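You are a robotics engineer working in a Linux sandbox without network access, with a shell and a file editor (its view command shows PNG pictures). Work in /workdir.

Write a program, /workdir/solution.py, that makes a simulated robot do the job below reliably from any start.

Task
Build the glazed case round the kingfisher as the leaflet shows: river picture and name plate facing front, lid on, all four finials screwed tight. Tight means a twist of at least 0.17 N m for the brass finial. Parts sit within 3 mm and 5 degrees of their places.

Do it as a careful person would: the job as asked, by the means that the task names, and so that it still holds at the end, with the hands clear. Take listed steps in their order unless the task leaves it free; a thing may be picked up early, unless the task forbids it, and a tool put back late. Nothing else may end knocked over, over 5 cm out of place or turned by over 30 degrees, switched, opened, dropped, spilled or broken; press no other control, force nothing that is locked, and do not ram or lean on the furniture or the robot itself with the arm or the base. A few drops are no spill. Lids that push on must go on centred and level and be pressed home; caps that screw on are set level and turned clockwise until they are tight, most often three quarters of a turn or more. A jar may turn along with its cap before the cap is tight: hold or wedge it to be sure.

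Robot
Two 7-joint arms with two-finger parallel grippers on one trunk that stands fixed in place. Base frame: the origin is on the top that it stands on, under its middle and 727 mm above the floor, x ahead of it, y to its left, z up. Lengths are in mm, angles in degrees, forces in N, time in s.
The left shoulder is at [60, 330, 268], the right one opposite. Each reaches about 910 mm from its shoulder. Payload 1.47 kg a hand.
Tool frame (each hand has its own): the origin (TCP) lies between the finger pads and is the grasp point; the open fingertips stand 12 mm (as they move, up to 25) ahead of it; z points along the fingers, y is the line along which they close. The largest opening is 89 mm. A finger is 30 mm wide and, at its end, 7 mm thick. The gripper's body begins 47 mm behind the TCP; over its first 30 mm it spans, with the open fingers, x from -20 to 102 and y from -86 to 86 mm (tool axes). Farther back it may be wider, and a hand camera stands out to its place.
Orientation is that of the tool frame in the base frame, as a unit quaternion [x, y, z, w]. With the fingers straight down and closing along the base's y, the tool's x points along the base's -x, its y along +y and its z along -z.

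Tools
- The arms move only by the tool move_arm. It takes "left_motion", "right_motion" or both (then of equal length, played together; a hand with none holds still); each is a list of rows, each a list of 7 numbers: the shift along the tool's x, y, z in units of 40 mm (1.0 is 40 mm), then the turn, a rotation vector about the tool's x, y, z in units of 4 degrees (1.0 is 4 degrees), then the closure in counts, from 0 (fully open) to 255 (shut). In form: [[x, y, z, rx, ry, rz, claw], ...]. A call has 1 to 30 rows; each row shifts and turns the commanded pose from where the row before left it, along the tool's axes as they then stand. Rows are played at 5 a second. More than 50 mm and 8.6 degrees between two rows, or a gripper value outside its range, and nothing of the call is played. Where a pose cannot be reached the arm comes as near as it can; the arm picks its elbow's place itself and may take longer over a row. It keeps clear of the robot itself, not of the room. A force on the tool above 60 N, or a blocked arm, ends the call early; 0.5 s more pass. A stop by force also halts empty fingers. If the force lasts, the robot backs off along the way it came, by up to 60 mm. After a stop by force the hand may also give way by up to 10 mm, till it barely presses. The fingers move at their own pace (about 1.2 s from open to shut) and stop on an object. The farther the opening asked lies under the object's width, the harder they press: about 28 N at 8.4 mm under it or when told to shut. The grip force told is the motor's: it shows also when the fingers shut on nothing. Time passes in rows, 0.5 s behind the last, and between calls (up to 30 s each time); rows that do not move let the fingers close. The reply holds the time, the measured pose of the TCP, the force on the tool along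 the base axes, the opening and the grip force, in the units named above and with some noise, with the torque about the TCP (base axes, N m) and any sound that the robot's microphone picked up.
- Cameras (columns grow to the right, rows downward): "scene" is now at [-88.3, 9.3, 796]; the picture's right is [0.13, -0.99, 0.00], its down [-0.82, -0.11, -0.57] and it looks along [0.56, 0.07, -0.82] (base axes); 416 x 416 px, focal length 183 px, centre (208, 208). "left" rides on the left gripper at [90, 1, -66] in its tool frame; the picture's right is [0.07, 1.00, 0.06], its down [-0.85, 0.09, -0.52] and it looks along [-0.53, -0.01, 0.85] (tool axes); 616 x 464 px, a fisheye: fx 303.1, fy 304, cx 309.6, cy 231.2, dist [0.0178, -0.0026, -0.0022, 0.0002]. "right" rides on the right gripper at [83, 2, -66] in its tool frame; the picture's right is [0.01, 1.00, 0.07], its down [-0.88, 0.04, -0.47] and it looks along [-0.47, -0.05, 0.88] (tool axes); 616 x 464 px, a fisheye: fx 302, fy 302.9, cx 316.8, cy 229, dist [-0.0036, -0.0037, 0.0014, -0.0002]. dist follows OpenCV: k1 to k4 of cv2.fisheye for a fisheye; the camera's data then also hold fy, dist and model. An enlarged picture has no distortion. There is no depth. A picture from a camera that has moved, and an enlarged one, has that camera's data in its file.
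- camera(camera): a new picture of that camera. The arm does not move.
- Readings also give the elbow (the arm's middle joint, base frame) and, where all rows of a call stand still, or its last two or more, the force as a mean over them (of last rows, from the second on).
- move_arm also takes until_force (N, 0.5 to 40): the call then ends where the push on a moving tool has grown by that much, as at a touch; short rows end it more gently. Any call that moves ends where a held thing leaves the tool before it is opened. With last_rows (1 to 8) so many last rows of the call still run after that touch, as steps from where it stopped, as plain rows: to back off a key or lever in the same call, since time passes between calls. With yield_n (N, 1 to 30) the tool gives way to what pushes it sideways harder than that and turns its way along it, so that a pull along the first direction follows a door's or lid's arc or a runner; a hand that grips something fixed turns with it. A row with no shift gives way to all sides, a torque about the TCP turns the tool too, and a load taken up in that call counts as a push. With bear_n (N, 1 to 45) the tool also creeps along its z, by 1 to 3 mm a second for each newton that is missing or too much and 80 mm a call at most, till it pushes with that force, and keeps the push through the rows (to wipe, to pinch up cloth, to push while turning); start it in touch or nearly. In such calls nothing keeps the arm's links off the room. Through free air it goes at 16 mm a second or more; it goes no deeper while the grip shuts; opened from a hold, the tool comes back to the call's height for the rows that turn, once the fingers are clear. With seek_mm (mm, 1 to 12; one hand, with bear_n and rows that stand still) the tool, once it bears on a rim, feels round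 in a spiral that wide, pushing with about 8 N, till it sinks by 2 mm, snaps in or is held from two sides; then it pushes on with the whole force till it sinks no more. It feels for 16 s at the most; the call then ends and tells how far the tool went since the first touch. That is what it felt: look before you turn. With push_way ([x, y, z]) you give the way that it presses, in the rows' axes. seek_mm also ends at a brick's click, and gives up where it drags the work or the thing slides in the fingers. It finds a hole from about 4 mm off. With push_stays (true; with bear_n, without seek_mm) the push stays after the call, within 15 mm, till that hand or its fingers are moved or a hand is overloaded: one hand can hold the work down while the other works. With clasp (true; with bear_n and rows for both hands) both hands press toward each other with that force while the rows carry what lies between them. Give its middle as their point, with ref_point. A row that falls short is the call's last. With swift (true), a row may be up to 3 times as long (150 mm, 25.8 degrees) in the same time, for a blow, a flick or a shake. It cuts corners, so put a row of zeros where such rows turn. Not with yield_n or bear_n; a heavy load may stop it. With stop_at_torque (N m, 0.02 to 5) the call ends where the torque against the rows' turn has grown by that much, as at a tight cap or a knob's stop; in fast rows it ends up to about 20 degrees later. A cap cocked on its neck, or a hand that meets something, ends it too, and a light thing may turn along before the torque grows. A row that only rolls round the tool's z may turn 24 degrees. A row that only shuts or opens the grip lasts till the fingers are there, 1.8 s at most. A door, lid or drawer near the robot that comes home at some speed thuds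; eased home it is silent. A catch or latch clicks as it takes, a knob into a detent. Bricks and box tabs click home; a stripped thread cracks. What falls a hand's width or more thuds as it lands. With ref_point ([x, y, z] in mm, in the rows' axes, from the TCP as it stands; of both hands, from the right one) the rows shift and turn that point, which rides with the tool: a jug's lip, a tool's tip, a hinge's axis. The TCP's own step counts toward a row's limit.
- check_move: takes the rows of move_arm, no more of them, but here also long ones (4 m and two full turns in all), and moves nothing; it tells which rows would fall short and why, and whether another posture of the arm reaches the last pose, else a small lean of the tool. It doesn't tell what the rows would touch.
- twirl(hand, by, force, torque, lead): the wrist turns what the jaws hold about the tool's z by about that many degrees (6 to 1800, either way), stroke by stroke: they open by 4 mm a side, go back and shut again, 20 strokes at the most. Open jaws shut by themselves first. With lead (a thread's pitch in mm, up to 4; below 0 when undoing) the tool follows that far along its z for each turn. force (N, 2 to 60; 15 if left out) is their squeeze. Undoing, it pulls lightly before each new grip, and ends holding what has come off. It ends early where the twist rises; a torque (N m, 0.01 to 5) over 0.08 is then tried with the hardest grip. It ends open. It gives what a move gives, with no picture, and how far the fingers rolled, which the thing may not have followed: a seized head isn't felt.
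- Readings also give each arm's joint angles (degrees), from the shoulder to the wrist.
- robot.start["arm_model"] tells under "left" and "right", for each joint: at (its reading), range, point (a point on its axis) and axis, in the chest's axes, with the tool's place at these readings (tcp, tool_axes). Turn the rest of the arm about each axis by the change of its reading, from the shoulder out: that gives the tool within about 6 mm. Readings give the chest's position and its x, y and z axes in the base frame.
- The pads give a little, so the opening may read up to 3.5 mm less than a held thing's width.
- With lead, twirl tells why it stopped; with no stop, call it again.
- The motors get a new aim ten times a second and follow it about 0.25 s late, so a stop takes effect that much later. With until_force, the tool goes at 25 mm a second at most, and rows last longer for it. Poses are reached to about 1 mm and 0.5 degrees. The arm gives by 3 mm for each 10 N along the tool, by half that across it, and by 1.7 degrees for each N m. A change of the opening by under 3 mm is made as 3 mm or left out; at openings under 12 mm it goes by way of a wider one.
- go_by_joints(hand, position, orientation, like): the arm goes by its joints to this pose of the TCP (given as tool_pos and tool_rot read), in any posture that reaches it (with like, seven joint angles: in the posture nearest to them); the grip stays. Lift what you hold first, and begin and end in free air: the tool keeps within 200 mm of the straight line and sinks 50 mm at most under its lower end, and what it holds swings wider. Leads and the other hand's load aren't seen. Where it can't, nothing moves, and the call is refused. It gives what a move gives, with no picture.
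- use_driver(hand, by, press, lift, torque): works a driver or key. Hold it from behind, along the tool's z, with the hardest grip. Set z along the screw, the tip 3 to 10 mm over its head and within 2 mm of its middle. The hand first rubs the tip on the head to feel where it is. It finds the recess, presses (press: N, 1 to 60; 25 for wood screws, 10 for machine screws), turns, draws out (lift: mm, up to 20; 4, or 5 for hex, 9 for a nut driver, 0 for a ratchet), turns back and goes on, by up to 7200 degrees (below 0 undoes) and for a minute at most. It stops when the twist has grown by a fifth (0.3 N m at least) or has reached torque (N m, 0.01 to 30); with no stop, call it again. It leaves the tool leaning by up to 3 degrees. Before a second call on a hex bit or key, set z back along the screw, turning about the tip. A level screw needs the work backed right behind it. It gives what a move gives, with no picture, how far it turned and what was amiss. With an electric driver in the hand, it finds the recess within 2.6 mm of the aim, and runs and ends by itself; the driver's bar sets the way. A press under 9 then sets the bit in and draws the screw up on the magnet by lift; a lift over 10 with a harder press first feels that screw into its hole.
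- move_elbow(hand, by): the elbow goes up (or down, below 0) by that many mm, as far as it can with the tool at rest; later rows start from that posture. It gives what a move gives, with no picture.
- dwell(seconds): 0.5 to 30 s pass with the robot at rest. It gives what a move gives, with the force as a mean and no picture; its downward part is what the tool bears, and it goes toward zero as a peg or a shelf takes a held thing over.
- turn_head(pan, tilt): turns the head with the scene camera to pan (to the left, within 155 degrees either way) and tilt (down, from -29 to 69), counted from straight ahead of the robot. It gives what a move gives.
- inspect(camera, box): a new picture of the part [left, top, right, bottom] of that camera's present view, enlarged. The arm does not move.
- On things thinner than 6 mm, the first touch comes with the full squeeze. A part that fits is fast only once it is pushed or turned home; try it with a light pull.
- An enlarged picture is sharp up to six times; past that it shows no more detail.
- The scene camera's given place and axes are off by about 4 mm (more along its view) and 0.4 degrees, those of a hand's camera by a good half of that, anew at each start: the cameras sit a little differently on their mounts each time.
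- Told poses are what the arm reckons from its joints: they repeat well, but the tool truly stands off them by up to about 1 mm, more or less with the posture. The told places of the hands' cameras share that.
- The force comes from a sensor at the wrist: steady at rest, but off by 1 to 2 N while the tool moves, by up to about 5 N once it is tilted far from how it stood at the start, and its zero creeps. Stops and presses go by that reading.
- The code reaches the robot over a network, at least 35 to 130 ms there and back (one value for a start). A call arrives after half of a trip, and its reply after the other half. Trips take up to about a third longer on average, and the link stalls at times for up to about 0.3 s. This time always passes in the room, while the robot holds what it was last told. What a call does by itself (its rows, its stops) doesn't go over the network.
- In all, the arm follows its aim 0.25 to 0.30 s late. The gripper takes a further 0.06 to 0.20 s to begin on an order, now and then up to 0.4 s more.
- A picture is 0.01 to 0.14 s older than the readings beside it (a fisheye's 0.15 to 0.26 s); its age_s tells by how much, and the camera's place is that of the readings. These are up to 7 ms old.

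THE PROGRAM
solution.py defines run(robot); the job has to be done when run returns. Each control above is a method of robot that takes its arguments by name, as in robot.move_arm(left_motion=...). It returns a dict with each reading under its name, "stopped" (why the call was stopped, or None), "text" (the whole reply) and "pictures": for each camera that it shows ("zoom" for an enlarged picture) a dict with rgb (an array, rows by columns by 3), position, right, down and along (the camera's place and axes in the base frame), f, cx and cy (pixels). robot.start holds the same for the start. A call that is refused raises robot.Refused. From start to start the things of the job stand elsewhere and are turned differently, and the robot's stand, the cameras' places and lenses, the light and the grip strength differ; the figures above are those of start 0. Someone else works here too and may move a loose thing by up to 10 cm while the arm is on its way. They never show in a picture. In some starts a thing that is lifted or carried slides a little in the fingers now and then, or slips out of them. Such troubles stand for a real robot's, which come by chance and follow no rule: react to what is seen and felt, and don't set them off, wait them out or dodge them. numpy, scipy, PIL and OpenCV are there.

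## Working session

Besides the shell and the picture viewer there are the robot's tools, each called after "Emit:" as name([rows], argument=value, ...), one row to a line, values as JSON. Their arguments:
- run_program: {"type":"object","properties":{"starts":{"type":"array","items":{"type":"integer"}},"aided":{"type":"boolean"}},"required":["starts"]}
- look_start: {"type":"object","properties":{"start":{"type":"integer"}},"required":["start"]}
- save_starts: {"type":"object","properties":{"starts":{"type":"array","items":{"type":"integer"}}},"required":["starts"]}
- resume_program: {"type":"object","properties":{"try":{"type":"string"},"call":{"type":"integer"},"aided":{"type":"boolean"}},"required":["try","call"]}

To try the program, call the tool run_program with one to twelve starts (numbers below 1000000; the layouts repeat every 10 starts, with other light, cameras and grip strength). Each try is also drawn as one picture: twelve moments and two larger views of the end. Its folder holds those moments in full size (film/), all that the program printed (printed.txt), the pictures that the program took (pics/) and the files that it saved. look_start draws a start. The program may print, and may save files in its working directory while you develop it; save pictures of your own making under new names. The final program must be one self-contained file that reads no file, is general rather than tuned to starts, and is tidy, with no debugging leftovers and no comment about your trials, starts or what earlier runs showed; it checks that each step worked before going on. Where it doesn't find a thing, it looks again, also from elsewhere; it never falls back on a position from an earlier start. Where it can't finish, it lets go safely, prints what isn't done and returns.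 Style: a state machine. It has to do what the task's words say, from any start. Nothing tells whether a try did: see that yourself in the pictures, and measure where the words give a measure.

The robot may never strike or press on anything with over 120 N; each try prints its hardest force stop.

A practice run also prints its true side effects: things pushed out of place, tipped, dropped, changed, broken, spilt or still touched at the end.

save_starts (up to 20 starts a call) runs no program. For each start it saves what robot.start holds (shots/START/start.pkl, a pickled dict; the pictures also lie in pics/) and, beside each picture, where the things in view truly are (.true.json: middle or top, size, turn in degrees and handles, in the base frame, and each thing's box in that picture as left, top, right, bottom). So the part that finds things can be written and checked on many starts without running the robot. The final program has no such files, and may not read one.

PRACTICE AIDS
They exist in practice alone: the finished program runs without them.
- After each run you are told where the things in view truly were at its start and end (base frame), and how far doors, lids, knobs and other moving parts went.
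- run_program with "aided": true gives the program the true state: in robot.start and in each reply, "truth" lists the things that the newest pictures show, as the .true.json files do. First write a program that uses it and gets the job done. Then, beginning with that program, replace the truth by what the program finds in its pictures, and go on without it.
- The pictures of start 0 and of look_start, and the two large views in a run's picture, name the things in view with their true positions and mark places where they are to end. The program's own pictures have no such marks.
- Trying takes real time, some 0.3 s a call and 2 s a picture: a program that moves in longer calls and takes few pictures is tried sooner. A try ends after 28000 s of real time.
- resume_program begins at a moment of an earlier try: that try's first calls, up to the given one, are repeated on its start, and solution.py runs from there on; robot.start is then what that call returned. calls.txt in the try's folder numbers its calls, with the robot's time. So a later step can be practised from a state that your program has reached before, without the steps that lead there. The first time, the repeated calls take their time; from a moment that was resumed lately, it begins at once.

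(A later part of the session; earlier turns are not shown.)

View /workdir/runs/052_start192/film.png

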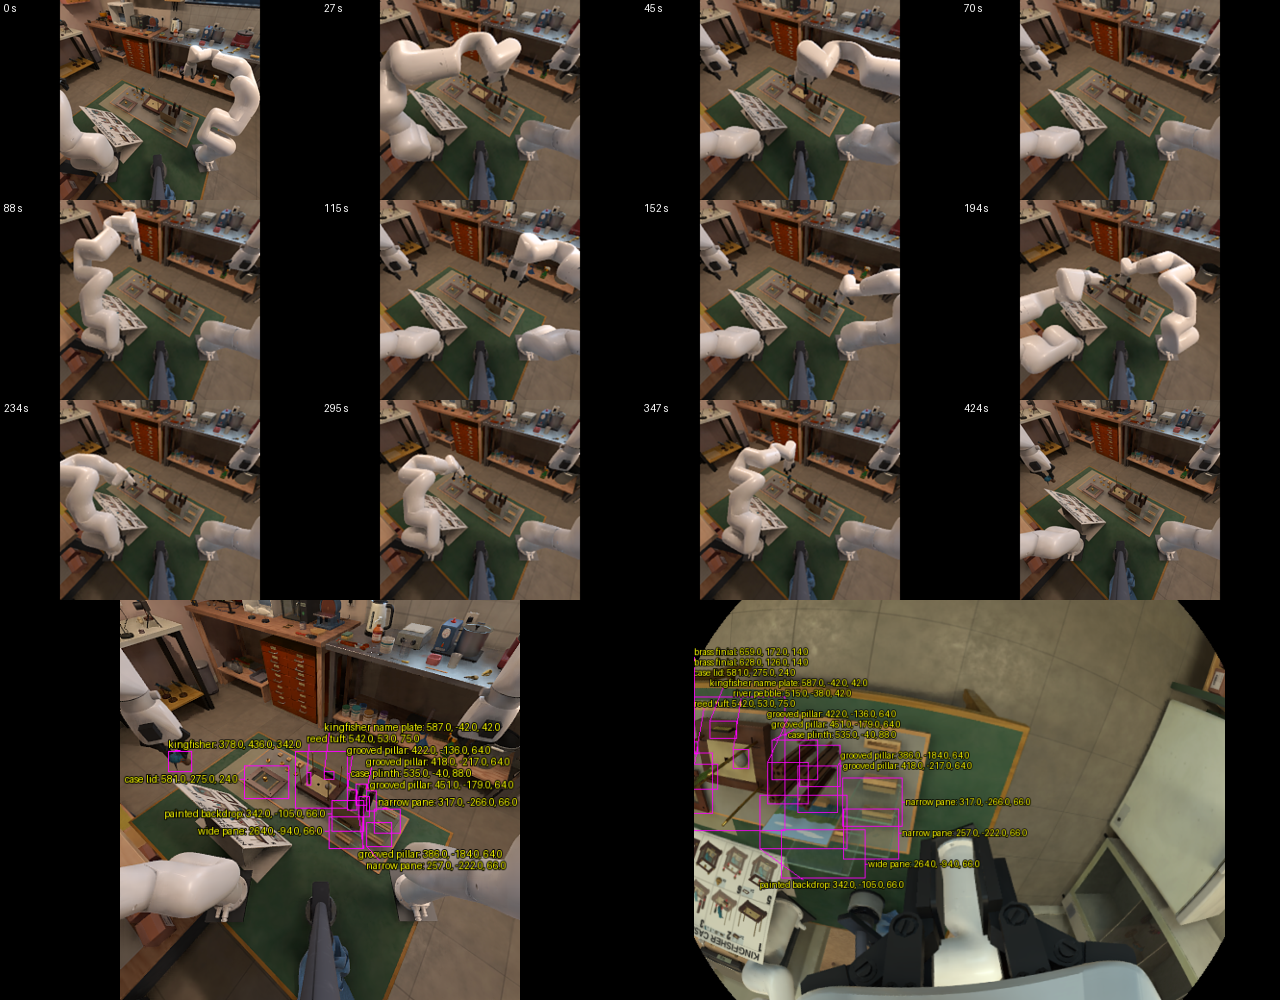

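```bash
cd /workdir && cat src/e_arm.py
```

```text
# ---------------------------------------------------------------------------------- the robot

WIDEST = 88.9       # opening of the fingers
STROKE = 160        # of the wrist, in screwing
RUN_UP = 30         # a finial is eased back so far before a stroke, since only a twist that rises is felt


class Setback(Exception):
    """A step did not work."""


class Blocked(Setback):
    """An arm cannot go the way that was planned."""


class Lost(Setback):
    """A part is nowhere to be seen."""


def fingertip(opening):
    """How far ahead of the TCP the fingers end; they swing on links."""
    return np.sqrt(55 ** 2 - (opening / 2 - 9) ** 2) - 30.4


@lru_cache(maxsize=None)
def hand_shape(opening):
    """The gripper and its camera in the tool frame."""
    pad, tip = opening / 2, fingertip(opening)

    def slab(*rows):
        return np.array([(sign * x, y, z) for x, ys, z in rows for y in ys for sign in (-1, 1)])

    finger = [
        slab((12, (pad, pad + 7), tip), (15, (pad, pad + 7), tip - 3), (15, (pad, pad + 7), tip - 43)),
        slab((9, (pad, pad + 13), tip - 7), (9, (pad, pad + 13), tip - 43)),
        slab((17, (pad + 5, pad + 19), tip - 39), (17, (12,), -76), (13, (pad + 35,), tip - 58),
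             (13, (59 + 0.3 * opening,), -70), (13, (50,), -100)),
    ]
    body = [
        slab((20, (-30, 30), -47), (25, (-50, 50), -77), (38, (-52, 52), -100), (38, (-52, 52), -150)),
        box(14, 25, -120, -85, (-43, 0)),
        box(18, 15, -85, -48, (86, 1)),
        box(37, 15, -150, -85, (67, 1)),
        lathe((45, -150), (45, -250), sides=8),
    ]
    return Shape(finger + [solid * (1, -1, 1) for solid in finger] + body)


def camera_pose(picture):
    matrix = pose(picture["position"])
    axes = np.column_stack([picture["right"], picture["down"], picture["along"]])
    matrix[:3, :3] = Rotation.from_matrix(axes).as_matrix()
    return matrix


def numbers(values):
    return [float(value) for value in values]


class Chain:
    """The joints of one arm."""

    STRAIGHTEST = 40    # of the elbow
    INWARD = 10         # the left shoulder would brush the leaflet beside it if it turned farther out

    def __init__(self, model, chest):
        self.zero, self.range = np.array(model["at"]), np.array(model["range"])
        self.points, self.axes = np.array(model["point"]) + chest, unit(np.array(model["axis"]))
        self.tool = pose(np.array(model["tcp"]) + chest)
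        self.tool[:3, :3] = np.transpose(model["tool_axes"])
        self.shoulder = self.points[0]

    def forward(self, joints):
        """The tool's pose, and a point and the axis of each joint."""
        turn, shift, points, axes = np.eye(3), np.zeros(3), [], []
        for point, axis, angle in zip(self.points, self.axes, np.radians(joints - self.zero)):
            points.append(turn @ point + shift)
            axes.append(turn @ axis)
            turn = turn @ cv2.Rodrigues(axis * angle)[0]
            shift = points[-1] - turn @ point
        moved = np.eye(4)
        moved[:3, :3], moved[:3, 3] = turn, shift
        return moved @ self.tool, np.array(points), np.array(axes)

    def solve(self, target, margin=3.0):
        """Joint angles, elbow up and off their limits, that reach the target; or None."""
        joints = np.array([heading_of(target[:3, 3] - self.shoulder) * self.axes[0, 2], 10, 0, 100, 0, 70, 0])
        tool, _, axes = self.forward(joints)
        x, wanted = tool[:3, 1], target[:3, 1]
        joints[6] = np.degrees(np.arctan2(np.cross(x, wanted) @ axes[6], x @ wanted))
        joints = self.converge(joints, target, fixed=2)
        if joints is not None and self.shoulder[1] > 0 and joints[0] < self.INWARD:
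            joints[[0, 2]] = self.INWARD, joints[0] - self.INWARD
            joints = self.converge(joints, target, fixed=0)
        if joints is None or joints[3] < self.STRAIGHTEST:
            return None
        return joints if ((joints > self.range[:, 0] + margin) & (joints < self.range[:, 1] - margin)).all() else None

    def converge(self, joints, target, fixed):
        """Move all joints but one till the tool is at the target."""
        free = np.arange(7) != fixed
        for _ in range(30):
            tool, points, axes = self.forward(joints)
            miss = np.r_[target[:3, 3] - tool[:3, 3], 200 * cv2.Rodrigues(target[:3, :3] @ tool[:3, :3].T)[0][:, 0]]
            if length(miss) < 0.3:
                return (joints + 177) % 360 - 177
            jacobian = np.r_[np.cross(axes, tool[:3, 3] - points).T, 200 * axes.T][:, free]
            step = jacobian.T @ np.linalg.solve(jacobian @ jacobian.T + 25 * np.eye(6), miss)
            joints[free] += np.degrees(step) * min(1, 0.4 / np.abs(step).max())
        return None


class Arm:
    """One arm with its gripper and camera. aim is the pose that it was last told to take."""

    def __init__(self, robot, side, readings):
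        self.robot, self.side, self.readings = robot, side, readings
        self.chain = Chain(readings["arm_model"][side], np.array(readings["chest position"]))
        self.sign = np.sign(self.chain.shoulder[1])
        self.bias, self.correction, self.grey = np.zeros(3), np.eye(4), np.zeros(2)
        picture = readings["pictures"][side]
        self.lens = picture["f"], np.array([picture["cx"], picture["cy"]]), np.array(picture["rgb"].shape[1::-1])
        self.mount = inverse(self.tool) @ camera_pose(picture)
        self.aim, self.opening = self.tool, WIDEST
        self.moved = False
        self.other = None

    def read(self, name):
        return np.array(self.readings[f"{self.side}_{name}"], float)

    @property
    def tool(self):
        matrix = pose(self.read("tool_pos") + self.bias)
        matrix[:3, :3] = Rotation.from_quat(self.read("tool_rot")).as_matrix()
        return matrix

    @property
    def width(self):
        return float(self.read("width"))

    @property
    def holding(self):
        return self.opening == 0 and self.width > 1.0

    def outward(self, point):
        """The heading from the shoulder to a point."""
        return heading_of(point - self.chain.shoulder)

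    def call(self, control, **arguments):
        """Work a control; returns why it was stopped, or None."""
        held = self.holding
        try:
            reply = getattr(self.robot, control)(**arguments)
        except self.robot.Refused as refusal:
            raise Blocked(f"{control} was refused: {refusal}") from refusal
        self.readings.update(reply)
        self.moved = control not in ("dwell", "inspect")
        if "arm on something" in (reply["stopped"] or "") and control != "move_elbow":
            self.call("move_elbow", hand=self.side, by=200)
        if held and not self.holding and "left the tool" in reply["text"]:
            self.aim = self.tool
            raise Setback("the part slipped out of the fingers")
        return reply["stopped"]

    def play(self, rows, **options):
        claw = 255 * (1 - self.opening / WIDEST)
        return self.call("move_arm", **{f"{self.side}_motion": [numbers([*row, claw]) for row in rows]}, **options)

    def grip(self, opening):
        if opening != self.opening:
            self.opening = min(opening, WIDEST)
            self.play([np.zeros(6)])

    def glide(self, target, speed=150.0, touch=None):
        """Go straight to the target. With touch (N), returns whether something was met on the way."""
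        start = self.aim
        shift, turn = target[:3, 3] - start[:3, 3], turn_between(start, target)
        count = int(np.clip(np.ceil(max(5 * length(shift) / speed, length(turn) / 6)), 1, 30))
        rows = [np.r_[shift @ (start @ twist(np.r_[0, 0, 0, turn * k / count]))[:3, :3] / 40, turn / 4] / count
                for k in range(count)]
        stopped = self.play(rows, **({"until_force": touch} if touch else {}))
        if not stopped:
            self.aim = target
        elif touch and "as much as was asked" in stopped:
            share = np.clip((self.tool[:3, 3] - start[:3, 3]) @ shift / max(shift @ shift, 1e-6), 0, 1)
            self.aim = shifted(start @ twist(np.r_[0, 0, 0, turn * share]), shift * share)
        else:
            self.aim = self.tool
            raise Setback(stopped)
        if length(self.tool[:3, 3] - self.aim[:3, 3]) > 5 + length(self.read("ft_force")):
            self.aim = self.tool
            raise Blocked("the arm fell short")
        return bool(stopped)

    def grope(self, target):
        """Go straight to the target, by touch unless it lies overhead; back off from what is met."""
        start, way = self.aim, unit((target - self.aim)[:3, 3])
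        if self.glide(target, touch=4 if way[2] < 0.9 else None):
            self.glide(shifted(self.aim, -way * min(length((self.aim - start)[:3, 3]), 30)), speed=40)
            raise Blocked("something is in the way")

    def trim(self, target):
        """Make up for the joints' friction till the tool stands right over the target."""
        for _ in range(4):
            miss = (target[:3, 3] - self.tool[:3, 3]) * (1, 1, 0)
            if length(miss) < 0.45 or length((self.aim - target)[:2, 3]) > 2:
                return
            self.glide(shifted(self.aim, 0.6 * miss))

    def twirl(self, way, opening):
        """Roll the open hand back and turn a finial by one stroke, on (1) or off (-1); returns whether it got tight.

        The stroke keeps to the middle of the wrist's range, since the elbow swings out as the wrist rolls.
        """
        roll = self.read("joint angles")[6] * self.chain.axes[6] @ self.chain.tool[:3, 2]
        self.grip(opening)
        self.glide(self.aim @ pose(yaw=np.clip(RUN_UP * (way > 0) - way * STROKE / 2 - roll, -170, 170)))
        if way > 0:
            self.grip(0)
            self.glide(self.aim @ pose(yaw=-RUN_UP))
        stopped = self.call("twirl", hand=self.side, by=way * STROKE, lead=way * PITCH, force=20,
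                            torque=TIGHT if way > 0 else 2 * TIGHT)
        self.aim, self.opening = self.tool, self.width
        return "torque asked for" in (stopped or "")

    def raised(self, tool, height):
        tool = at_height(tool, height)
        return self.stretched(tool, apply(tool, FINGERTIP * UP))

    def rise(self, height):
        if self.aim[2, 3] < height - 1:
            self.glide(self.raised(self.aim, height))

    def swing(self, target, load=(FINGERTIP * UP,), splits=2):
        """Go through free air by the joints, elbow up.

        It goes in stages where the load (tool frame) would dip, and takes a part straight there if it finds no way.
        """
        joints = self.chain.solve(target)
        if joints is None:
            raise Blocked("a pose is out of reach")
        halfway = self.chain.forward((self.read("joint angles") + joints) / 2)[0]
        first, middle, last = (apply(tool, load)[:, 2].min() for tool in (self.aim, halfway, target))
        dip = max(min(first, last) - middle, 0)
        halfway = self.raised(halfway, halfway[2, 3] + dip)
        can_split = splits and self.chain.solve(halfway) is not None
        if dip < 8 or not can_split:
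            with contextlib.suppress(*([Blocked] if can_split or self.holding else [])):
                return self.turn_joints(target, joints)
        if not can_split:
            return self.glide(target)
        self.swing(halfway, load, splits - 1)
        return self.swing(target, load, splits - 1)

    def turn_joints(self, target, joints):
        stopped = self.call("go_by_joints", hand=self.side, position=numbers(target[:3, 3] - self.bias),
                            orientation=numbers(Rotation.from_matrix(target[:3, :3]).as_quat()), like=numbers(joints))
        self.aim = self.tool if stopped else target
        if stopped:
            raise Setback(stopped)

    def stretched(self, tool, pivot):
        """The tool pose, leaned outward about the pivot no more than the arm needs to reach it."""
        frame = pose(pivot, self.outward(pivot))
        leaned = (frame @ pose(pitch=-lean) @ inverse(frame) @ tool for lean in range(0, 25, 6))
        return next((option for option in leaned if self.chain.solve(option) is not None), tool)

    def park(self):
        """Go to a place high up on the arm's own side."""
        place = self.chain.shoulder + (330, 110 * self.sign, 110)
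        if length(self.aim[:3, 3] - place) > 5:
            self.swing(fingers_down(place, self.outward(place)))

    def bones(self, joints):
        """Points along the forearm and the hand."""
        tool, points, _ = self.chain.forward(joints)
        line = [points[3], points[5], apply(tool, 20 * UP), apply(tool, self.mount[:3, 3])]
        return np.vstack([np.linspace(a, b, 8) for a, b in zip(line, line[1:])])

    def vantage(self, point, heading, slant, distance):
        """The tool pose from which the camera sees the point, slant off the vertical toward heading."""
        tool = fingers_down((0, 0, 0), heading, 22 - slant)
        eye = point + distance * pose(yaw=heading, pitch=slant)[:3, 2]
        return shifted(tool, eye - apply(tool, self.mount[:3, 3]))

    def orbit(self, point, count, slants, distance, floor):
        """So many poses that look at the point from as different sides as the arm can reach above floor."""
        poses = [self.vantage(point, self.outward(point) + turn, slant, distance)
                 for turn in range(-150, 151, 30) for slant in slants]
        poses = [tool for tool in poses if tool[2, 3] > floor and self.chain.solve(tool) is not None]
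        marks = np.array([apply(tool, [self.mount[:3, 3], (0, 0, -150), (0, 100, 0)]).ravel() for tool in poses])
        chosen = [0] if poses else []
        while 0 < len(chosen) < min(count, len(poses)):
            chosen.append(length(marks[:, None] - marks[chosen]).min(1).argmax())
        return [poses[k] for k in chosen]

    def tour(self, poses, points, fine=False):
        """Pictures of the points from those of the poses that the arm gets to."""
        views, backward = [], bool(self.read("joint angles")[6] > 0)
        for tool in sorted(poses, key=lambda tool: self.chain.solve(tool)[6], reverse=backward):
            with contextlib.suppress(Setback):
                self.swing(tool)
                views.append(self.look(points, fine=fine))
        self.park()
        return views

    def look(self, points, margin=6.0, fine=False):
        """An enlarged picture that takes in the points, and margin round them; a fine one is made of nine."""
        if self.moved:
            self.call("dwell", seconds=0.6)
        focal, centre, size = self.lens
        local = apply(inverse(self.tool @ self.mount), points)
        pixels = centre + focal * unit(local[:, :2]) * np.arctan2(length(local[:, :2]), local[:, 2])[:, None]
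        rim = (focal * margin / length(local))[:, None]
        low, high = np.clip([(pixels - rim).min(0), (pixels + rim).max(0)], centre - 200, centre + (200, 170))
        half = np.clip((high - low).max() / 2, 52, 170)
        middle = np.clip((low + high) / 2, half, size - half)
        picture = self.enlarge(middle, half)
        if fine:
            steps = np.array(list(itertools.product((-0.64, 0, 0.64), repeat=2)))
            picture = stitch(picture, [self.enlarge(middle + half * step, 0.36 * half) for step in steps])
        hands = [(hand_shape(round(arm.width)), arm.tool) for arm in (self, self.other)]
        return View(picture, shifted(camera_pose(picture), self.bias) @ self.correction, hands, self.grey, self.side)

    def enlarge(self, middle, half):
        self.call("inspect", camera=self.side, box=[int(edge) for edge in np.r_[middle - half, middle + half]])
        return self.readings["pictures"]["zoom"]
```

```bash
cd /workdir && cat src/f_plan.py; cat dev/pics.py; ls runs/052_start192/pics | tail -n 80 | tr '\n' ' '
```

```text
# ---------------------------------------------------------------------------------- planning

TRANSIT = 290.0     # the least height of the TCP over the tray on the way between two places
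GAPE = 12.0         # how much wider than a part the fingers open
BITE = 14.0         # how far the fingers reach over the rim of a fallen pane
STAND_OFF = 110.0   # from how far a hand closes in on a part that the other holds
LOWEST = 33.0       # the least height at which a part is carried
CELL = 5.0          # of height maps


@dataclass
class Plan:
    """How one hand takes a part and where it brings it."""
    arm: Arm
    part: Part
    grasp: np.ndarray           # the tool's pose in the part's frame
    width: float                # of the part, between the fingers
    home: np.ndarray            # the part's pose where it is taken
    seat: np.ndarray = None     # the part's pose in the case's frame
    relay: "Plan" = None        # in place of a seat: the plan of the hand that takes a fallen part over
    aside: np.ndarray = None    # in place of both: the pose in which a part that is hemmed in is laid down
    cant: float = 0.0           # how much steeper than a fallen pane the fingers come in; it yields as it is lifted
    setbacks: int = 0

    @property
    def rescue(self):
        return self.seat is None

    @property
    def opening(self):
        cos, sin, _ = direction(abs(self.cant))
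        return opening_for(self.width / cos + BITE * sin, self.rescue)

    @property
    def canted(self):
        """The turn from the grasp to the pose in which the fingers shut."""
        hinge = (FINGERTIP - BITE / 2) * UP
        return pose(hinge, roll=self.cant) @ pose(-hinge)

    def turn(self, turn):
        """Take note that the part is turned so, in its own frame, from how it was thought to be."""
        self.home, self.grasp = self.home @ turn, inverse(turn) @ self.grasp


def opening_for(width, rescue=False):
    return min(width + GAPE * (0.65 if rescue else 1), WIDEST)


def cheapest(options, count=None):
    """Tuples that begin with a cost, in its order."""
    return sorted(options, key=lambda option: option[0])[:count]


def lifted(bench, arm, kind, place, grasp):
    """The tool pose right over that place, high enough for the part in hand to pass over the case."""
    tool = place @ grasp
    hang = tool[2, 3] - kind.shape.bottom(place)
    rise = UP * (bench.floor + max(TRANSIT, ROD_TIP * bench.scale + 28 + hang) - tool[2, 3])
    return arm.stretched(shifted(tool, rise), place[:3, 3] + rise)


def crowding(arm, tools, opening):
    """How much nearer than the robot allows the hand comes to its own column and to the other arm's shoulder."""
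    points = np.vstack([apply(tool, hand_shape(round(opening)).corners) for tool in tools])
    points = points[points[:, 2] < 420, :2]
    return sum(radius - length(points - owner.chain.shoulder[:2]).min(initial=radius)
               for owner, radius in ((arm, 85), (arm.other, 132)))


def strain(arm, way, opening):
    """The cost of a way up from a place; None beyond the arm's limits.

    It grows toward these, and as the upper arm sinks toward the leaflet that stands under it.
    """
    joints = [arm.chain.solve(tool) for tool in way]
    if any(angles is None or abs(angles[6]) > 160 for angles in joints):
        return None
    bend = max(68 - joints[1][3], 0) / 4 + max(joints[0][3] - 166, 0) / 2 + max(joints[0][1] - 47, 0)
    return abs(joints[0][6]) / 100 + bend + crowding(arm, way, opening)


def holds(shape, grasp, width):
    """Whether the shape lies between the pads in that grasp, and clear of the rest of the hand."""
    x, y, z = (skin := apply(inverse(grasp), shape.skin)).T
    on_pads = (np.abs(x) < 11) & (np.abs(y) > 0.3 * width) & (np.abs(z - fingertip(width) + 16) < 13.5)
    return on_pads.any() and hand_shape(round(width) + 2).gap(skin).min() > -2


def flush(grasp):
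    """A measured grasp of a pane, with the pads no farther out of its plane than the arm's own errors explain."""
    flat = frame_of(grasp[:3, 3] * (1, 0, 1), (0, np.sign(grasp[1, 1]), 0), unit(grasp[:3, 2] * (1, 0, 1)))
    return flat @ twist(np.r_[apply(inverse(flat), grasp[:3, 3]), turn_between(flat, grasp)].clip(-0.6, 0.6))


def hand_gap(grasp, width, other_grasp, other_width):
    """How near two hands come that hold the same part."""
    points = apply(inverse(grasp) @ other_grasp, hand_shape(round(other_width)).skin)
    return hand_shape(round(width)).gap(points[length(points) < 150]).min()


def meetings(bench, arm, grasp, other_grasp):
    """The costs and poses of a part high over the tray's back in which both hands reach it, each from its side."""
    point, frame = apply(bench.trays[1], (0, 90, TRANSIT + 50)), pose()
    frame[:3, :3] = Rotation.align_vectors([(1, 0, 0)], [(grasp - other_grasp)[:3, 2]])[0].as_matrix()
    for heading, roll in itertools.product((60, 90, 120), range(0, 360, 30)):
        place = pose(point, -arm.sign * heading, 0, roll) @ frame @ pose(-(grasp + other_grasp)[:3, 3] / 2)
        tools = place @ grasp, place @ other_grasp, place @ other_grasp @ pose(-STAND_OFF * UP)
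        if max(tool[2, 2] for tool in tools) < 0.15:
            joints = [owner.chain.solve(tool, 15) for owner, tool in zip((arm, arm.other, arm.other), tools)]
            if all(angles is not None and abs(angles[5]) > 15 for angles in joints):
                yield np.sum(np.abs(joints)[:, [4, 6]] / (90, 150)) + sum(tool[2, 2] for tool in tools), place


def height_map(points, half):
    """The highest of the points over each cell of a square round the origin."""
    heights = np.full((2 * half + 1,) * 2, -1e3)
    np.maximum.at(heights, cell_of(points, half), points[:, 2])
    return heights


def cell_of(points, half):
    return tuple(np.int16(points[..., axis] / CELL + half + 0.5).clip(0, 2 * half) for axis in (0, 1))


def peril(ways):
    """A measure of the harm that a fall does on ways (case's frame); the table ends just in front of the tray."""
    _, y, z = np.moveaxis(np.linspace(ways[:-1], ways[1:], 7)[1::2], -1, 0)
    front, back = (np.exp(-margin.clip(0) / (15 + 0.45 * z)).mean(0) for margin in (y + 90, 190 - y))
    return (length(np.diff(ways, axis=0)) * (0.03 + front + 0.25 * back)).sum(0)


def low_way(bench, plan):
    """Tool poses that take the part in hand toward its seat in two legs, low and far from the table's edge."""
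    arm, back = plan.arm, inverse(bench.case)
    skin = apply(back @ arm.aim @ inverse(plan.grasp), plan.part.kind.shape.skin)
    foot = np.r_[skin[:, :2].mean(0), skin[:, 2].min()]
    belly = height_map(foot - np.r_[skin, apply(back @ arm.aim, hand_shape(round(plan.width)).skin)], 45)
    ground = grey_dilation(height_map(apply(back, bench.obstacles(but=plan.part)), 100), size=5)
    sag = 15 + plan.part.kind.shape.high[2] / 10      # the part may slide down in the fingers
    least = (grey_dilation(ground, footprint=belly > -1e3, structure=belly) + sag).clip(max(foot[2], LOWEST))

    def tool_at(point):
        return shifted(arm.aim, bench.case[:3, :3] @ (point - foot))

    def in_reach(spot):
        tools = tool_at(spot), at_height(tool_at(spot), bench.floor + TRANSIT + 35)
        return strain(arm, tools, plan.width) is not None and not crowding(arm, tools, plan.width)

    spots = foot + 35 * np.array(list(itertools.product(range(-14, 15), range(8), [0])))
    spots = np.array([foot] + [spot for spot in spots if abs(spot[0]) < 360 and spot[1] < 160 and in_reach(spot)])
    legs = np.array([least[cell_of(np.linspace(spot, spots, 64), 100)].max(0) for spot in spots])
    bend, end = np.indices(legs.shape).reshape(2, -1)
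    ways = spots[[0 * bend, 0 * bend, bend, bend, end, end, end]]
    ways[1:3, :, 2], ways[3:5, :, 2], ways[5:, :, 2] = legs[0, bend], legs[bend, end], ROD_TIP * bench.scale + 28
    ways[6, :, :2] = plan.seat[:2, 3]
    way = ways[:5, peril(ways).argmin()]
    return [tool_at(point) for before, point in zip(way, way[1:]) if length(point - before) > 3]


class Planner:
    """Chooses the part, arm and grasp for a seat that leave the most room. Shuns blocked (arm, tool pose) pairs."""

    def __init__(self, bench, arms, kind, seat, blocked):
        self.bench, self.arms, self.kind, self.blocked = bench, arms, kind, blocked
        self.turns = [pose(yaw=yaw) for yaw in range(0, 360, kind.symmetry)]
        target, loose = bench.case @ seat, bench.loose(kind)
        in_the_way = [part for part in loose if length((part.place - target)[:2, 3]) < 30]
        self.clouds = {part: bench.obstacles(but=part) for part in in_the_way or loose}
        cloud = next(iter(self.clouds.values()))
        self.puts = [(grasp, width, self.best_turns(target, grasp, width, cloud, kind.entry + 20))
                     for grasp, width in [*kind.grasps, *kind.second_grasps]]

    def plan(self):
        for way in (self.direct, self.relayed, self.aside):
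            for _, plan in cheapest(option for part in self.clouds for option in way(part)):
                return plan
        raise Setback(f"no hand can take the {self.kind.name} to its place")

    def costs(self, place, grasp, opening, cloud, stroke, brush=0.0):
        """The cost of that grasp at that place, with each arm that reaches there; it may brush things by so much."""
        tool = place @ grasp
        room = clearance(tool, opening, cloud) + brush if tilt_of(tool) > 128 else 0
        for arm in self.arms if room > 0 and not nips(tool, opening, cloud) else ():
            way = tool, shifted(tool, stroke * UP), lifted(self.bench, arm, self.kind, place, grasp)
            cost, eye = strain(arm, way, opening), arm.mount[:3, 3]
            bans = sum(arm is who and length(apply(where, eye) - apply(tool, eye)) < 40 for who, where in self.blocked)
            if cost is not None:
                yield cost + 60 / (room + 1) + 8 * bans, arm

    def best_turns(self, place, grasp, width, *details):
        """For each arm that reaches there: the cost and the best of the part's like poses."""
        places = [place @ turn for turn in self.turns]
        if tilt_of(place) > UPRIGHT:
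            hand, ground = hand_shape(round(width)), self.kind.shape.bottom(place)
            places = [turned for turned in places if hand.bottom(turned @ grasp) > ground + 2]
        options = cheapest((cost, arm, turned) for turned in places
                           for cost, arm in self.costs(turned, grasp, opening_for(width), *details))
        return {arm: (cost, turned) for cost, arm, turned in reversed(options)}

    def direct(self, part):
        """Costs and plans by which one hand takes the part to the seat."""
        bench = self.bench
        for grasp, width, puts in self.puts[:len(self.kind.grasps)]:
            picks = self.best_turns(part.place, grasp, width, self.clouds[part], 60) if puts else {}
            for arm, (cost, place) in picks.items():
                if arm in puts:
                    x, y, _ = apply(inverse(bench.case), place[:3, 3])
                    cost += puts[arm][0] + self.kind.lean(grasp) / 8 + length(grasp[:2, 3]) / 12 - y / 30
                    cost += 3.5 * (arm.sign * x * bench.case[1, 0] < 0)
                    yield cost, Plan(arm, part, grasp, width, place, inverse(bench.case) @ puts[arm][1])

    def clasps(self, part, waist, width, step, brush):
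        """Costs and plans by which a hand takes a lying part from above, round that waist."""
        shape, hand, waist = self.kind.shape, hand_shape(round(width)), part.place @ waist
        ground, cloud = shape.bottom(part.place), self.clouds[part]
        cloud, depth = cloud[cloud[:, 2] > ground + 3], min(shape.high[1] + 2, 7)
        for turn, lean in itertools.product(range(0, 360, step), range(-36, 37, 9)):
            across = waist[:3, :3] @ direction(turn)
            if abs(across[2]) < np.sin(np.radians(min(step / 2, 35))):
                tool = frame_of(waist[:3, 3], across, unit(across * across[2] - UP))
                tool = tool @ pose(pitch=lean) @ pose(UP * (depth - fingertip(width)))
                tool = shifted(tool, UP * max(ground - 1 - hand.bottom(tool), 0))
                plan = Plan(None, part, inverse(part.place) @ tool, width, part.place)
                if holds(shape, plan.grasp, width):
                    for cost, arm in self.costs(part.place, plan.grasp, plan.opening, cloud, 60, brush):
                        yield cost + abs(lean) / 6, replace(plan, arm=arm)

    def pinches(self, part, point, brush):
        """Costs and plans by which a hand takes a fallen pane by its faces, at that point of its rim."""
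        shape, cloud = self.kind.shape, self.clouds[part]
        inward = unit(np.isclose(point, shape.low) - 1.0 * np.isclose(point, shape.high))
        off_centre = length(np.cross(point - shape.middle, inward))
        for side, cant in itertools.product((-1, 1), range(-48, 49, 12)):
            grasp = frame_of(point + (BITE - FINGERTIP) * inward, (0, side, 0), inward)
            plan = Plan(None, part, grasp, 2 * shape.high[1], part.place, cant=cant)
            if hand_shape(round(plan.opening)).bottom(part.place @ grasp @ plan.canted) > self.bench.floor + 1:
                for cost, arm in self.costs(part.place, grasp @ plan.canted, plan.opening, cloud, 60, brush):
                    yield cost + abs(cant) / 12 + off_centre / 20, replace(plan, arm=arm)

    def rescues(self, part, brush=0.0):
        """Costs and plans by which a hand picks up a fallen part: the best few for each way to hold it."""
        ways = [self.clasps(part, *waist, brush) for waist in self.kind.waists if waist[1] < WIDEST - 2]
        ways += [self.pinches(part, point, brush) for point in rim_of(self.kind.shape, 4) if self.kind.sheet]
        return [option for way in ways for option in cheapest(way, 8)]

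    def takers(self, giver):
        """Costs and plans by which the other hand takes the part from the giver's, and on to the seat."""
        arm = giver.arm.other
        for (grasp, width, puts), turn in itertools.product(self.puts, self.turns):
            if arm in puts and (self.kind.symmetry > 90 or abs((turn @ grasp)[:, 1] @ giver.grasp[:, 1]) < 0.09):
                gap = hand_gap(giver.grasp, giver.width, turn @ grasp, width)
                seat = inverse(self.bench.case) @ puts[arm][1] @ inverse(turn)
                if gap > 0.5:
                    cost = puts[arm][0] + self.kind.lean(grasp) / 8 + 8 / gap
                    yield cost, Plan(arm, giver.part, turn @ grasp, width, None, seat)

    def relays(self, givers):
        """The likeliest of the givers' costs and plans, each with the plan of the hand that takes the part over."""
        flip = self.kind.turned(0, 180)
        flipped = [(cost, replace(plan, home=plan.home @ flip, grasp=flip @ plan.grasp)) for cost, plan in givers]
        pairs = [(cost + more, giver, taker) for cost, giver in givers + flipped * self.kind.reversible
                 for more, taker in cheapest(self.takers(giver), 2)]
        for cost, giver, taker in cheapest(pairs, 24):
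            for more, place in cheapest(meetings(self.bench, giver.arm, giver.grasp, taker.grasp), 1):
                yield cost + more, replace(giver, relay=replace(taker, home=place))

    def relayed(self, part):
        """Costs and plans by which one hand picks the part up and the other takes it to the seat."""
        return self.relays(self.rescues(part))

    def aside(self, part):
        """Costs and plans by which a part that is hemmed in is laid on the free felt behind the case."""
        shape, cloud = self.kind.shape, self.clouds[part]
        spot, foot = apply(self.bench.trays[1], (0, 100, 0)), apply(part.place, shape.middle)
        foot[2] = shape.bottom(part.place)
        places = [pose(spot, yaw) @ pose(-foot) @ part.place for yaw in range(0, 360, 30)]
        rooms = [(shape.gap(apply(inverse(place), cloud)).min(), place) for place in places]
        givers = [(cost, plan) for cost, plan in self.rescues(part, brush=2.5) if not plan.cant]
        for (cost, plan), (room, place) in itertools.product(cheapest(givers, 6), rooms):
            if room > 10 and length(spot - foot) > 30:
                for more, arm in self.costs(place, plan.grasp, plan.opening, cloud, 60):
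                    if arm is plan.arm:
                        yield cost + more - room / 10, replace(plan, aside=place)


def plan_watch(arm, part, point, seated):
    """Where an arm best sees the part in the other hand and the point under it, clear of that hand's way down."""
    worker, options = arm.other, []
    postures = (worker.read("joint angles"), worker.chain.solve(seated))
    bones = np.vstack([worker.bones(joints) for joints in postures if joints is not None])
    back = inverse(worker.tool)
    skin = apply(back @ part.place, part.kind.shape.skin[::3])
    for heading, distance in itertools.product(range(40, 171, 10), (340, 400)):
        tool = arm.vantage(point, arm.sign * heading, 76, distance)
        joints = arm.chain.solve(tool, margin=10)
        if joints is not None and length(arm.bones(joints)[:, None] - bones).min() > 190:
            eye = apply(back @ tool, arm.mount[:3, 3])
            shown = 1 - hand_shape(round(worker.width)).hides(skin, eye).mean()
            options.append((np.sqrt(shown) * (0.5 + min(abs(unit(eye)[1]), 0.8)) - distance / 4000, tool))
    return max(options, key=lambda option: option[0], default=(0, None))[1]


exec(open('dev/lib.py').read())
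import json
class Pics:
    """views of a run of the final build, from its saved pictures"""
    def __init__(self,name):
        self.dir=d=glob.glob(f'runs/{name}*')[0]
        self.calls=[(int(l.split()[0]),l.split()[3]) for l in open(d+'/calls.txt')]
        ins=[c for c,n in self.calls if n=='inspect']
        fs=sorted(glob.glob(d+'/pics/*_zoom.png'),key=lambda f:int(os.path.basename(f).split('_')[0]))
        self.files=dict(zip(ins,fs)); print(name,len(ins),len(fs))
        self.groups=[]
        for c in ins:
            if self.groups and self.groups[-1][-1]==c-1: self.groups[-1].append(c)
            else: self.groups.append([c])
        self.cal={s:dict(bias=np.zeros(3),corr=np.eye(4),grey=np.zeros(2)) for s in('left','right')}
        self.mount={'left':self.mk([90,1,-66],[.07,1,.06],[-.85,.09,-.52],[-.53,-.01,.85]),'right':self.mk([83,2,-66],[.01,1,.07],[-.88,.04,-.47],[-.47,-.05,.88])}
    def mk(self,*a): return camera_pose(dict(zip(('position','right','down','along'),a)))
    def pic(self,c):
        f=self.files[c]; return dict(json.load(open(f[:-3]+'json')),rgb=np.array(Image.open(f).convert('RGB')))
    def view(self,c,side,fine=False,width=89):
        p=self.pic(c)
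        if fine: p=stitch(p,[self.pic(c+k) for k in range(1,10)])
        a=self.cal[side]; C=shifted(camera_pose(p),a['bias'])
        return View(p,C@a['corr'],[(hand_shape(width),C@inverse(self.mount[side]))],a['grey'],side)
    def bench(self,xy,yaw):
        f=self.dir+'/cal.pkl'
        if not os.path.exists(f):
            rough=pose((*xy,0),yaw); scale=USUAL_SCALE; res=[]; G=[g[0] for g in self.groups[1:15]]
            for side,cs in(('left',G[:7]),('right',G[7:])):
                shape=plinth_shape(scale); views=[self.view(c,side) for c in cs]; r=measure_plinth(views,rough,scale); a=self.cal[side]
                a['corr'],rough,scale=r
                beside = np.array(list(itertools.product((-145, -130, 130, 145), range(-60, 100, 10), [0])))
                a['grey']=np.median(np.vstack([v.tints(apply(rough, beside * scale), [(shape, rough)]) for v in views]),axis=0); res.append((rough[:3,3],rough[:3,0],scale))
            position, axis, scale = (np.mean(values, axis=0) for values in zip(*res))
            for s,r in zip(('left','right'),res): self.cal[s]['bias']=position-r[0]
            pickle.dump((self.cal,pose(position,heading_of(axis)),scale),open(f,'wb'))
        self.cal,case,scale=pickle.load(open(f,'rb'))
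        return Bench(case,scale)
    @property
    def fines(self): return [g[0] for g in self.groups if len(g)==10]
def crop(v,point,half,size=400):
    im=np.clip(v.image/WHITE*255,0,255).astype(np.uint8); c=v.project(np.array(point,float)); r=half*v.focal/length(point-v.eye); k=size/2/r
    return cv2.warpAffine(im,np.c_[k*np.eye(2),size/2-k*c],(size,size),flags=cv2.INTER_CUBIC)
def desc(B,P): Q=inverse(B.case)@P; return '%s yaw %.0f tilt %.0f'%(Q[:3,3].round(1),heading_of(Q[:,0]),tilt_of(Q))
165_zoom.json 165_zoom.png 167_zoom.json 167_zoom.png 173_zoom.json 173_zoom.png 177_zoom.json 177_zoom.png 197_zoom.json 197_zoom.png 199_zoom.json 199_zoom.png 200_zoom.json 200_zoom.png 203_zoom.json 203_zoom.png 204_zoom.json 204_zoom.png 205_zoom.json 205_zoom.png 214_zoom.json 214_zoom.png 215_zoom.json 215_zoom.png 216_zoom.json 216_zoom.png 222_zoom.json 222_zoom.png 225_zoom.json 225_zoom.png 241_zoom.json 241_zoom.png 243_zoom.json 243_zoom.png 244_zoom.json 244_zoom.png 247_zoom.json 247_zoom.png 248_zoom.json 248_zoom.png 249_zoom.json 249_zoom.png 258_zoom.json 258_zoom.png 259_zoom.json 259_zoom.png 260_zoom.json 260_zoom.png 266_zoom.json 266_zoom.png 269_zoom.json 269_zoom.png 284_zoom.json 284_zoom.png 286_zoom.json 286_zoom.png 287_zoom.json 287_zoom.png 290_zoom.json 290_zoom.png 291_zoom.json 291_zoom.png 292_zoom.json 292_zoom.png 301_zoom.json 301_zoom.png 302_zoom.json 302_zoom.png 303_zoom.json 303_zoom.png 308_zoom.json 308_zoom.png 312_zoom.json 312_zoom.png 327_zoom.json 327_zoom.png 329_zoom.json 329_zoom.png 330_zoom.json 330_zoom.png 
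```

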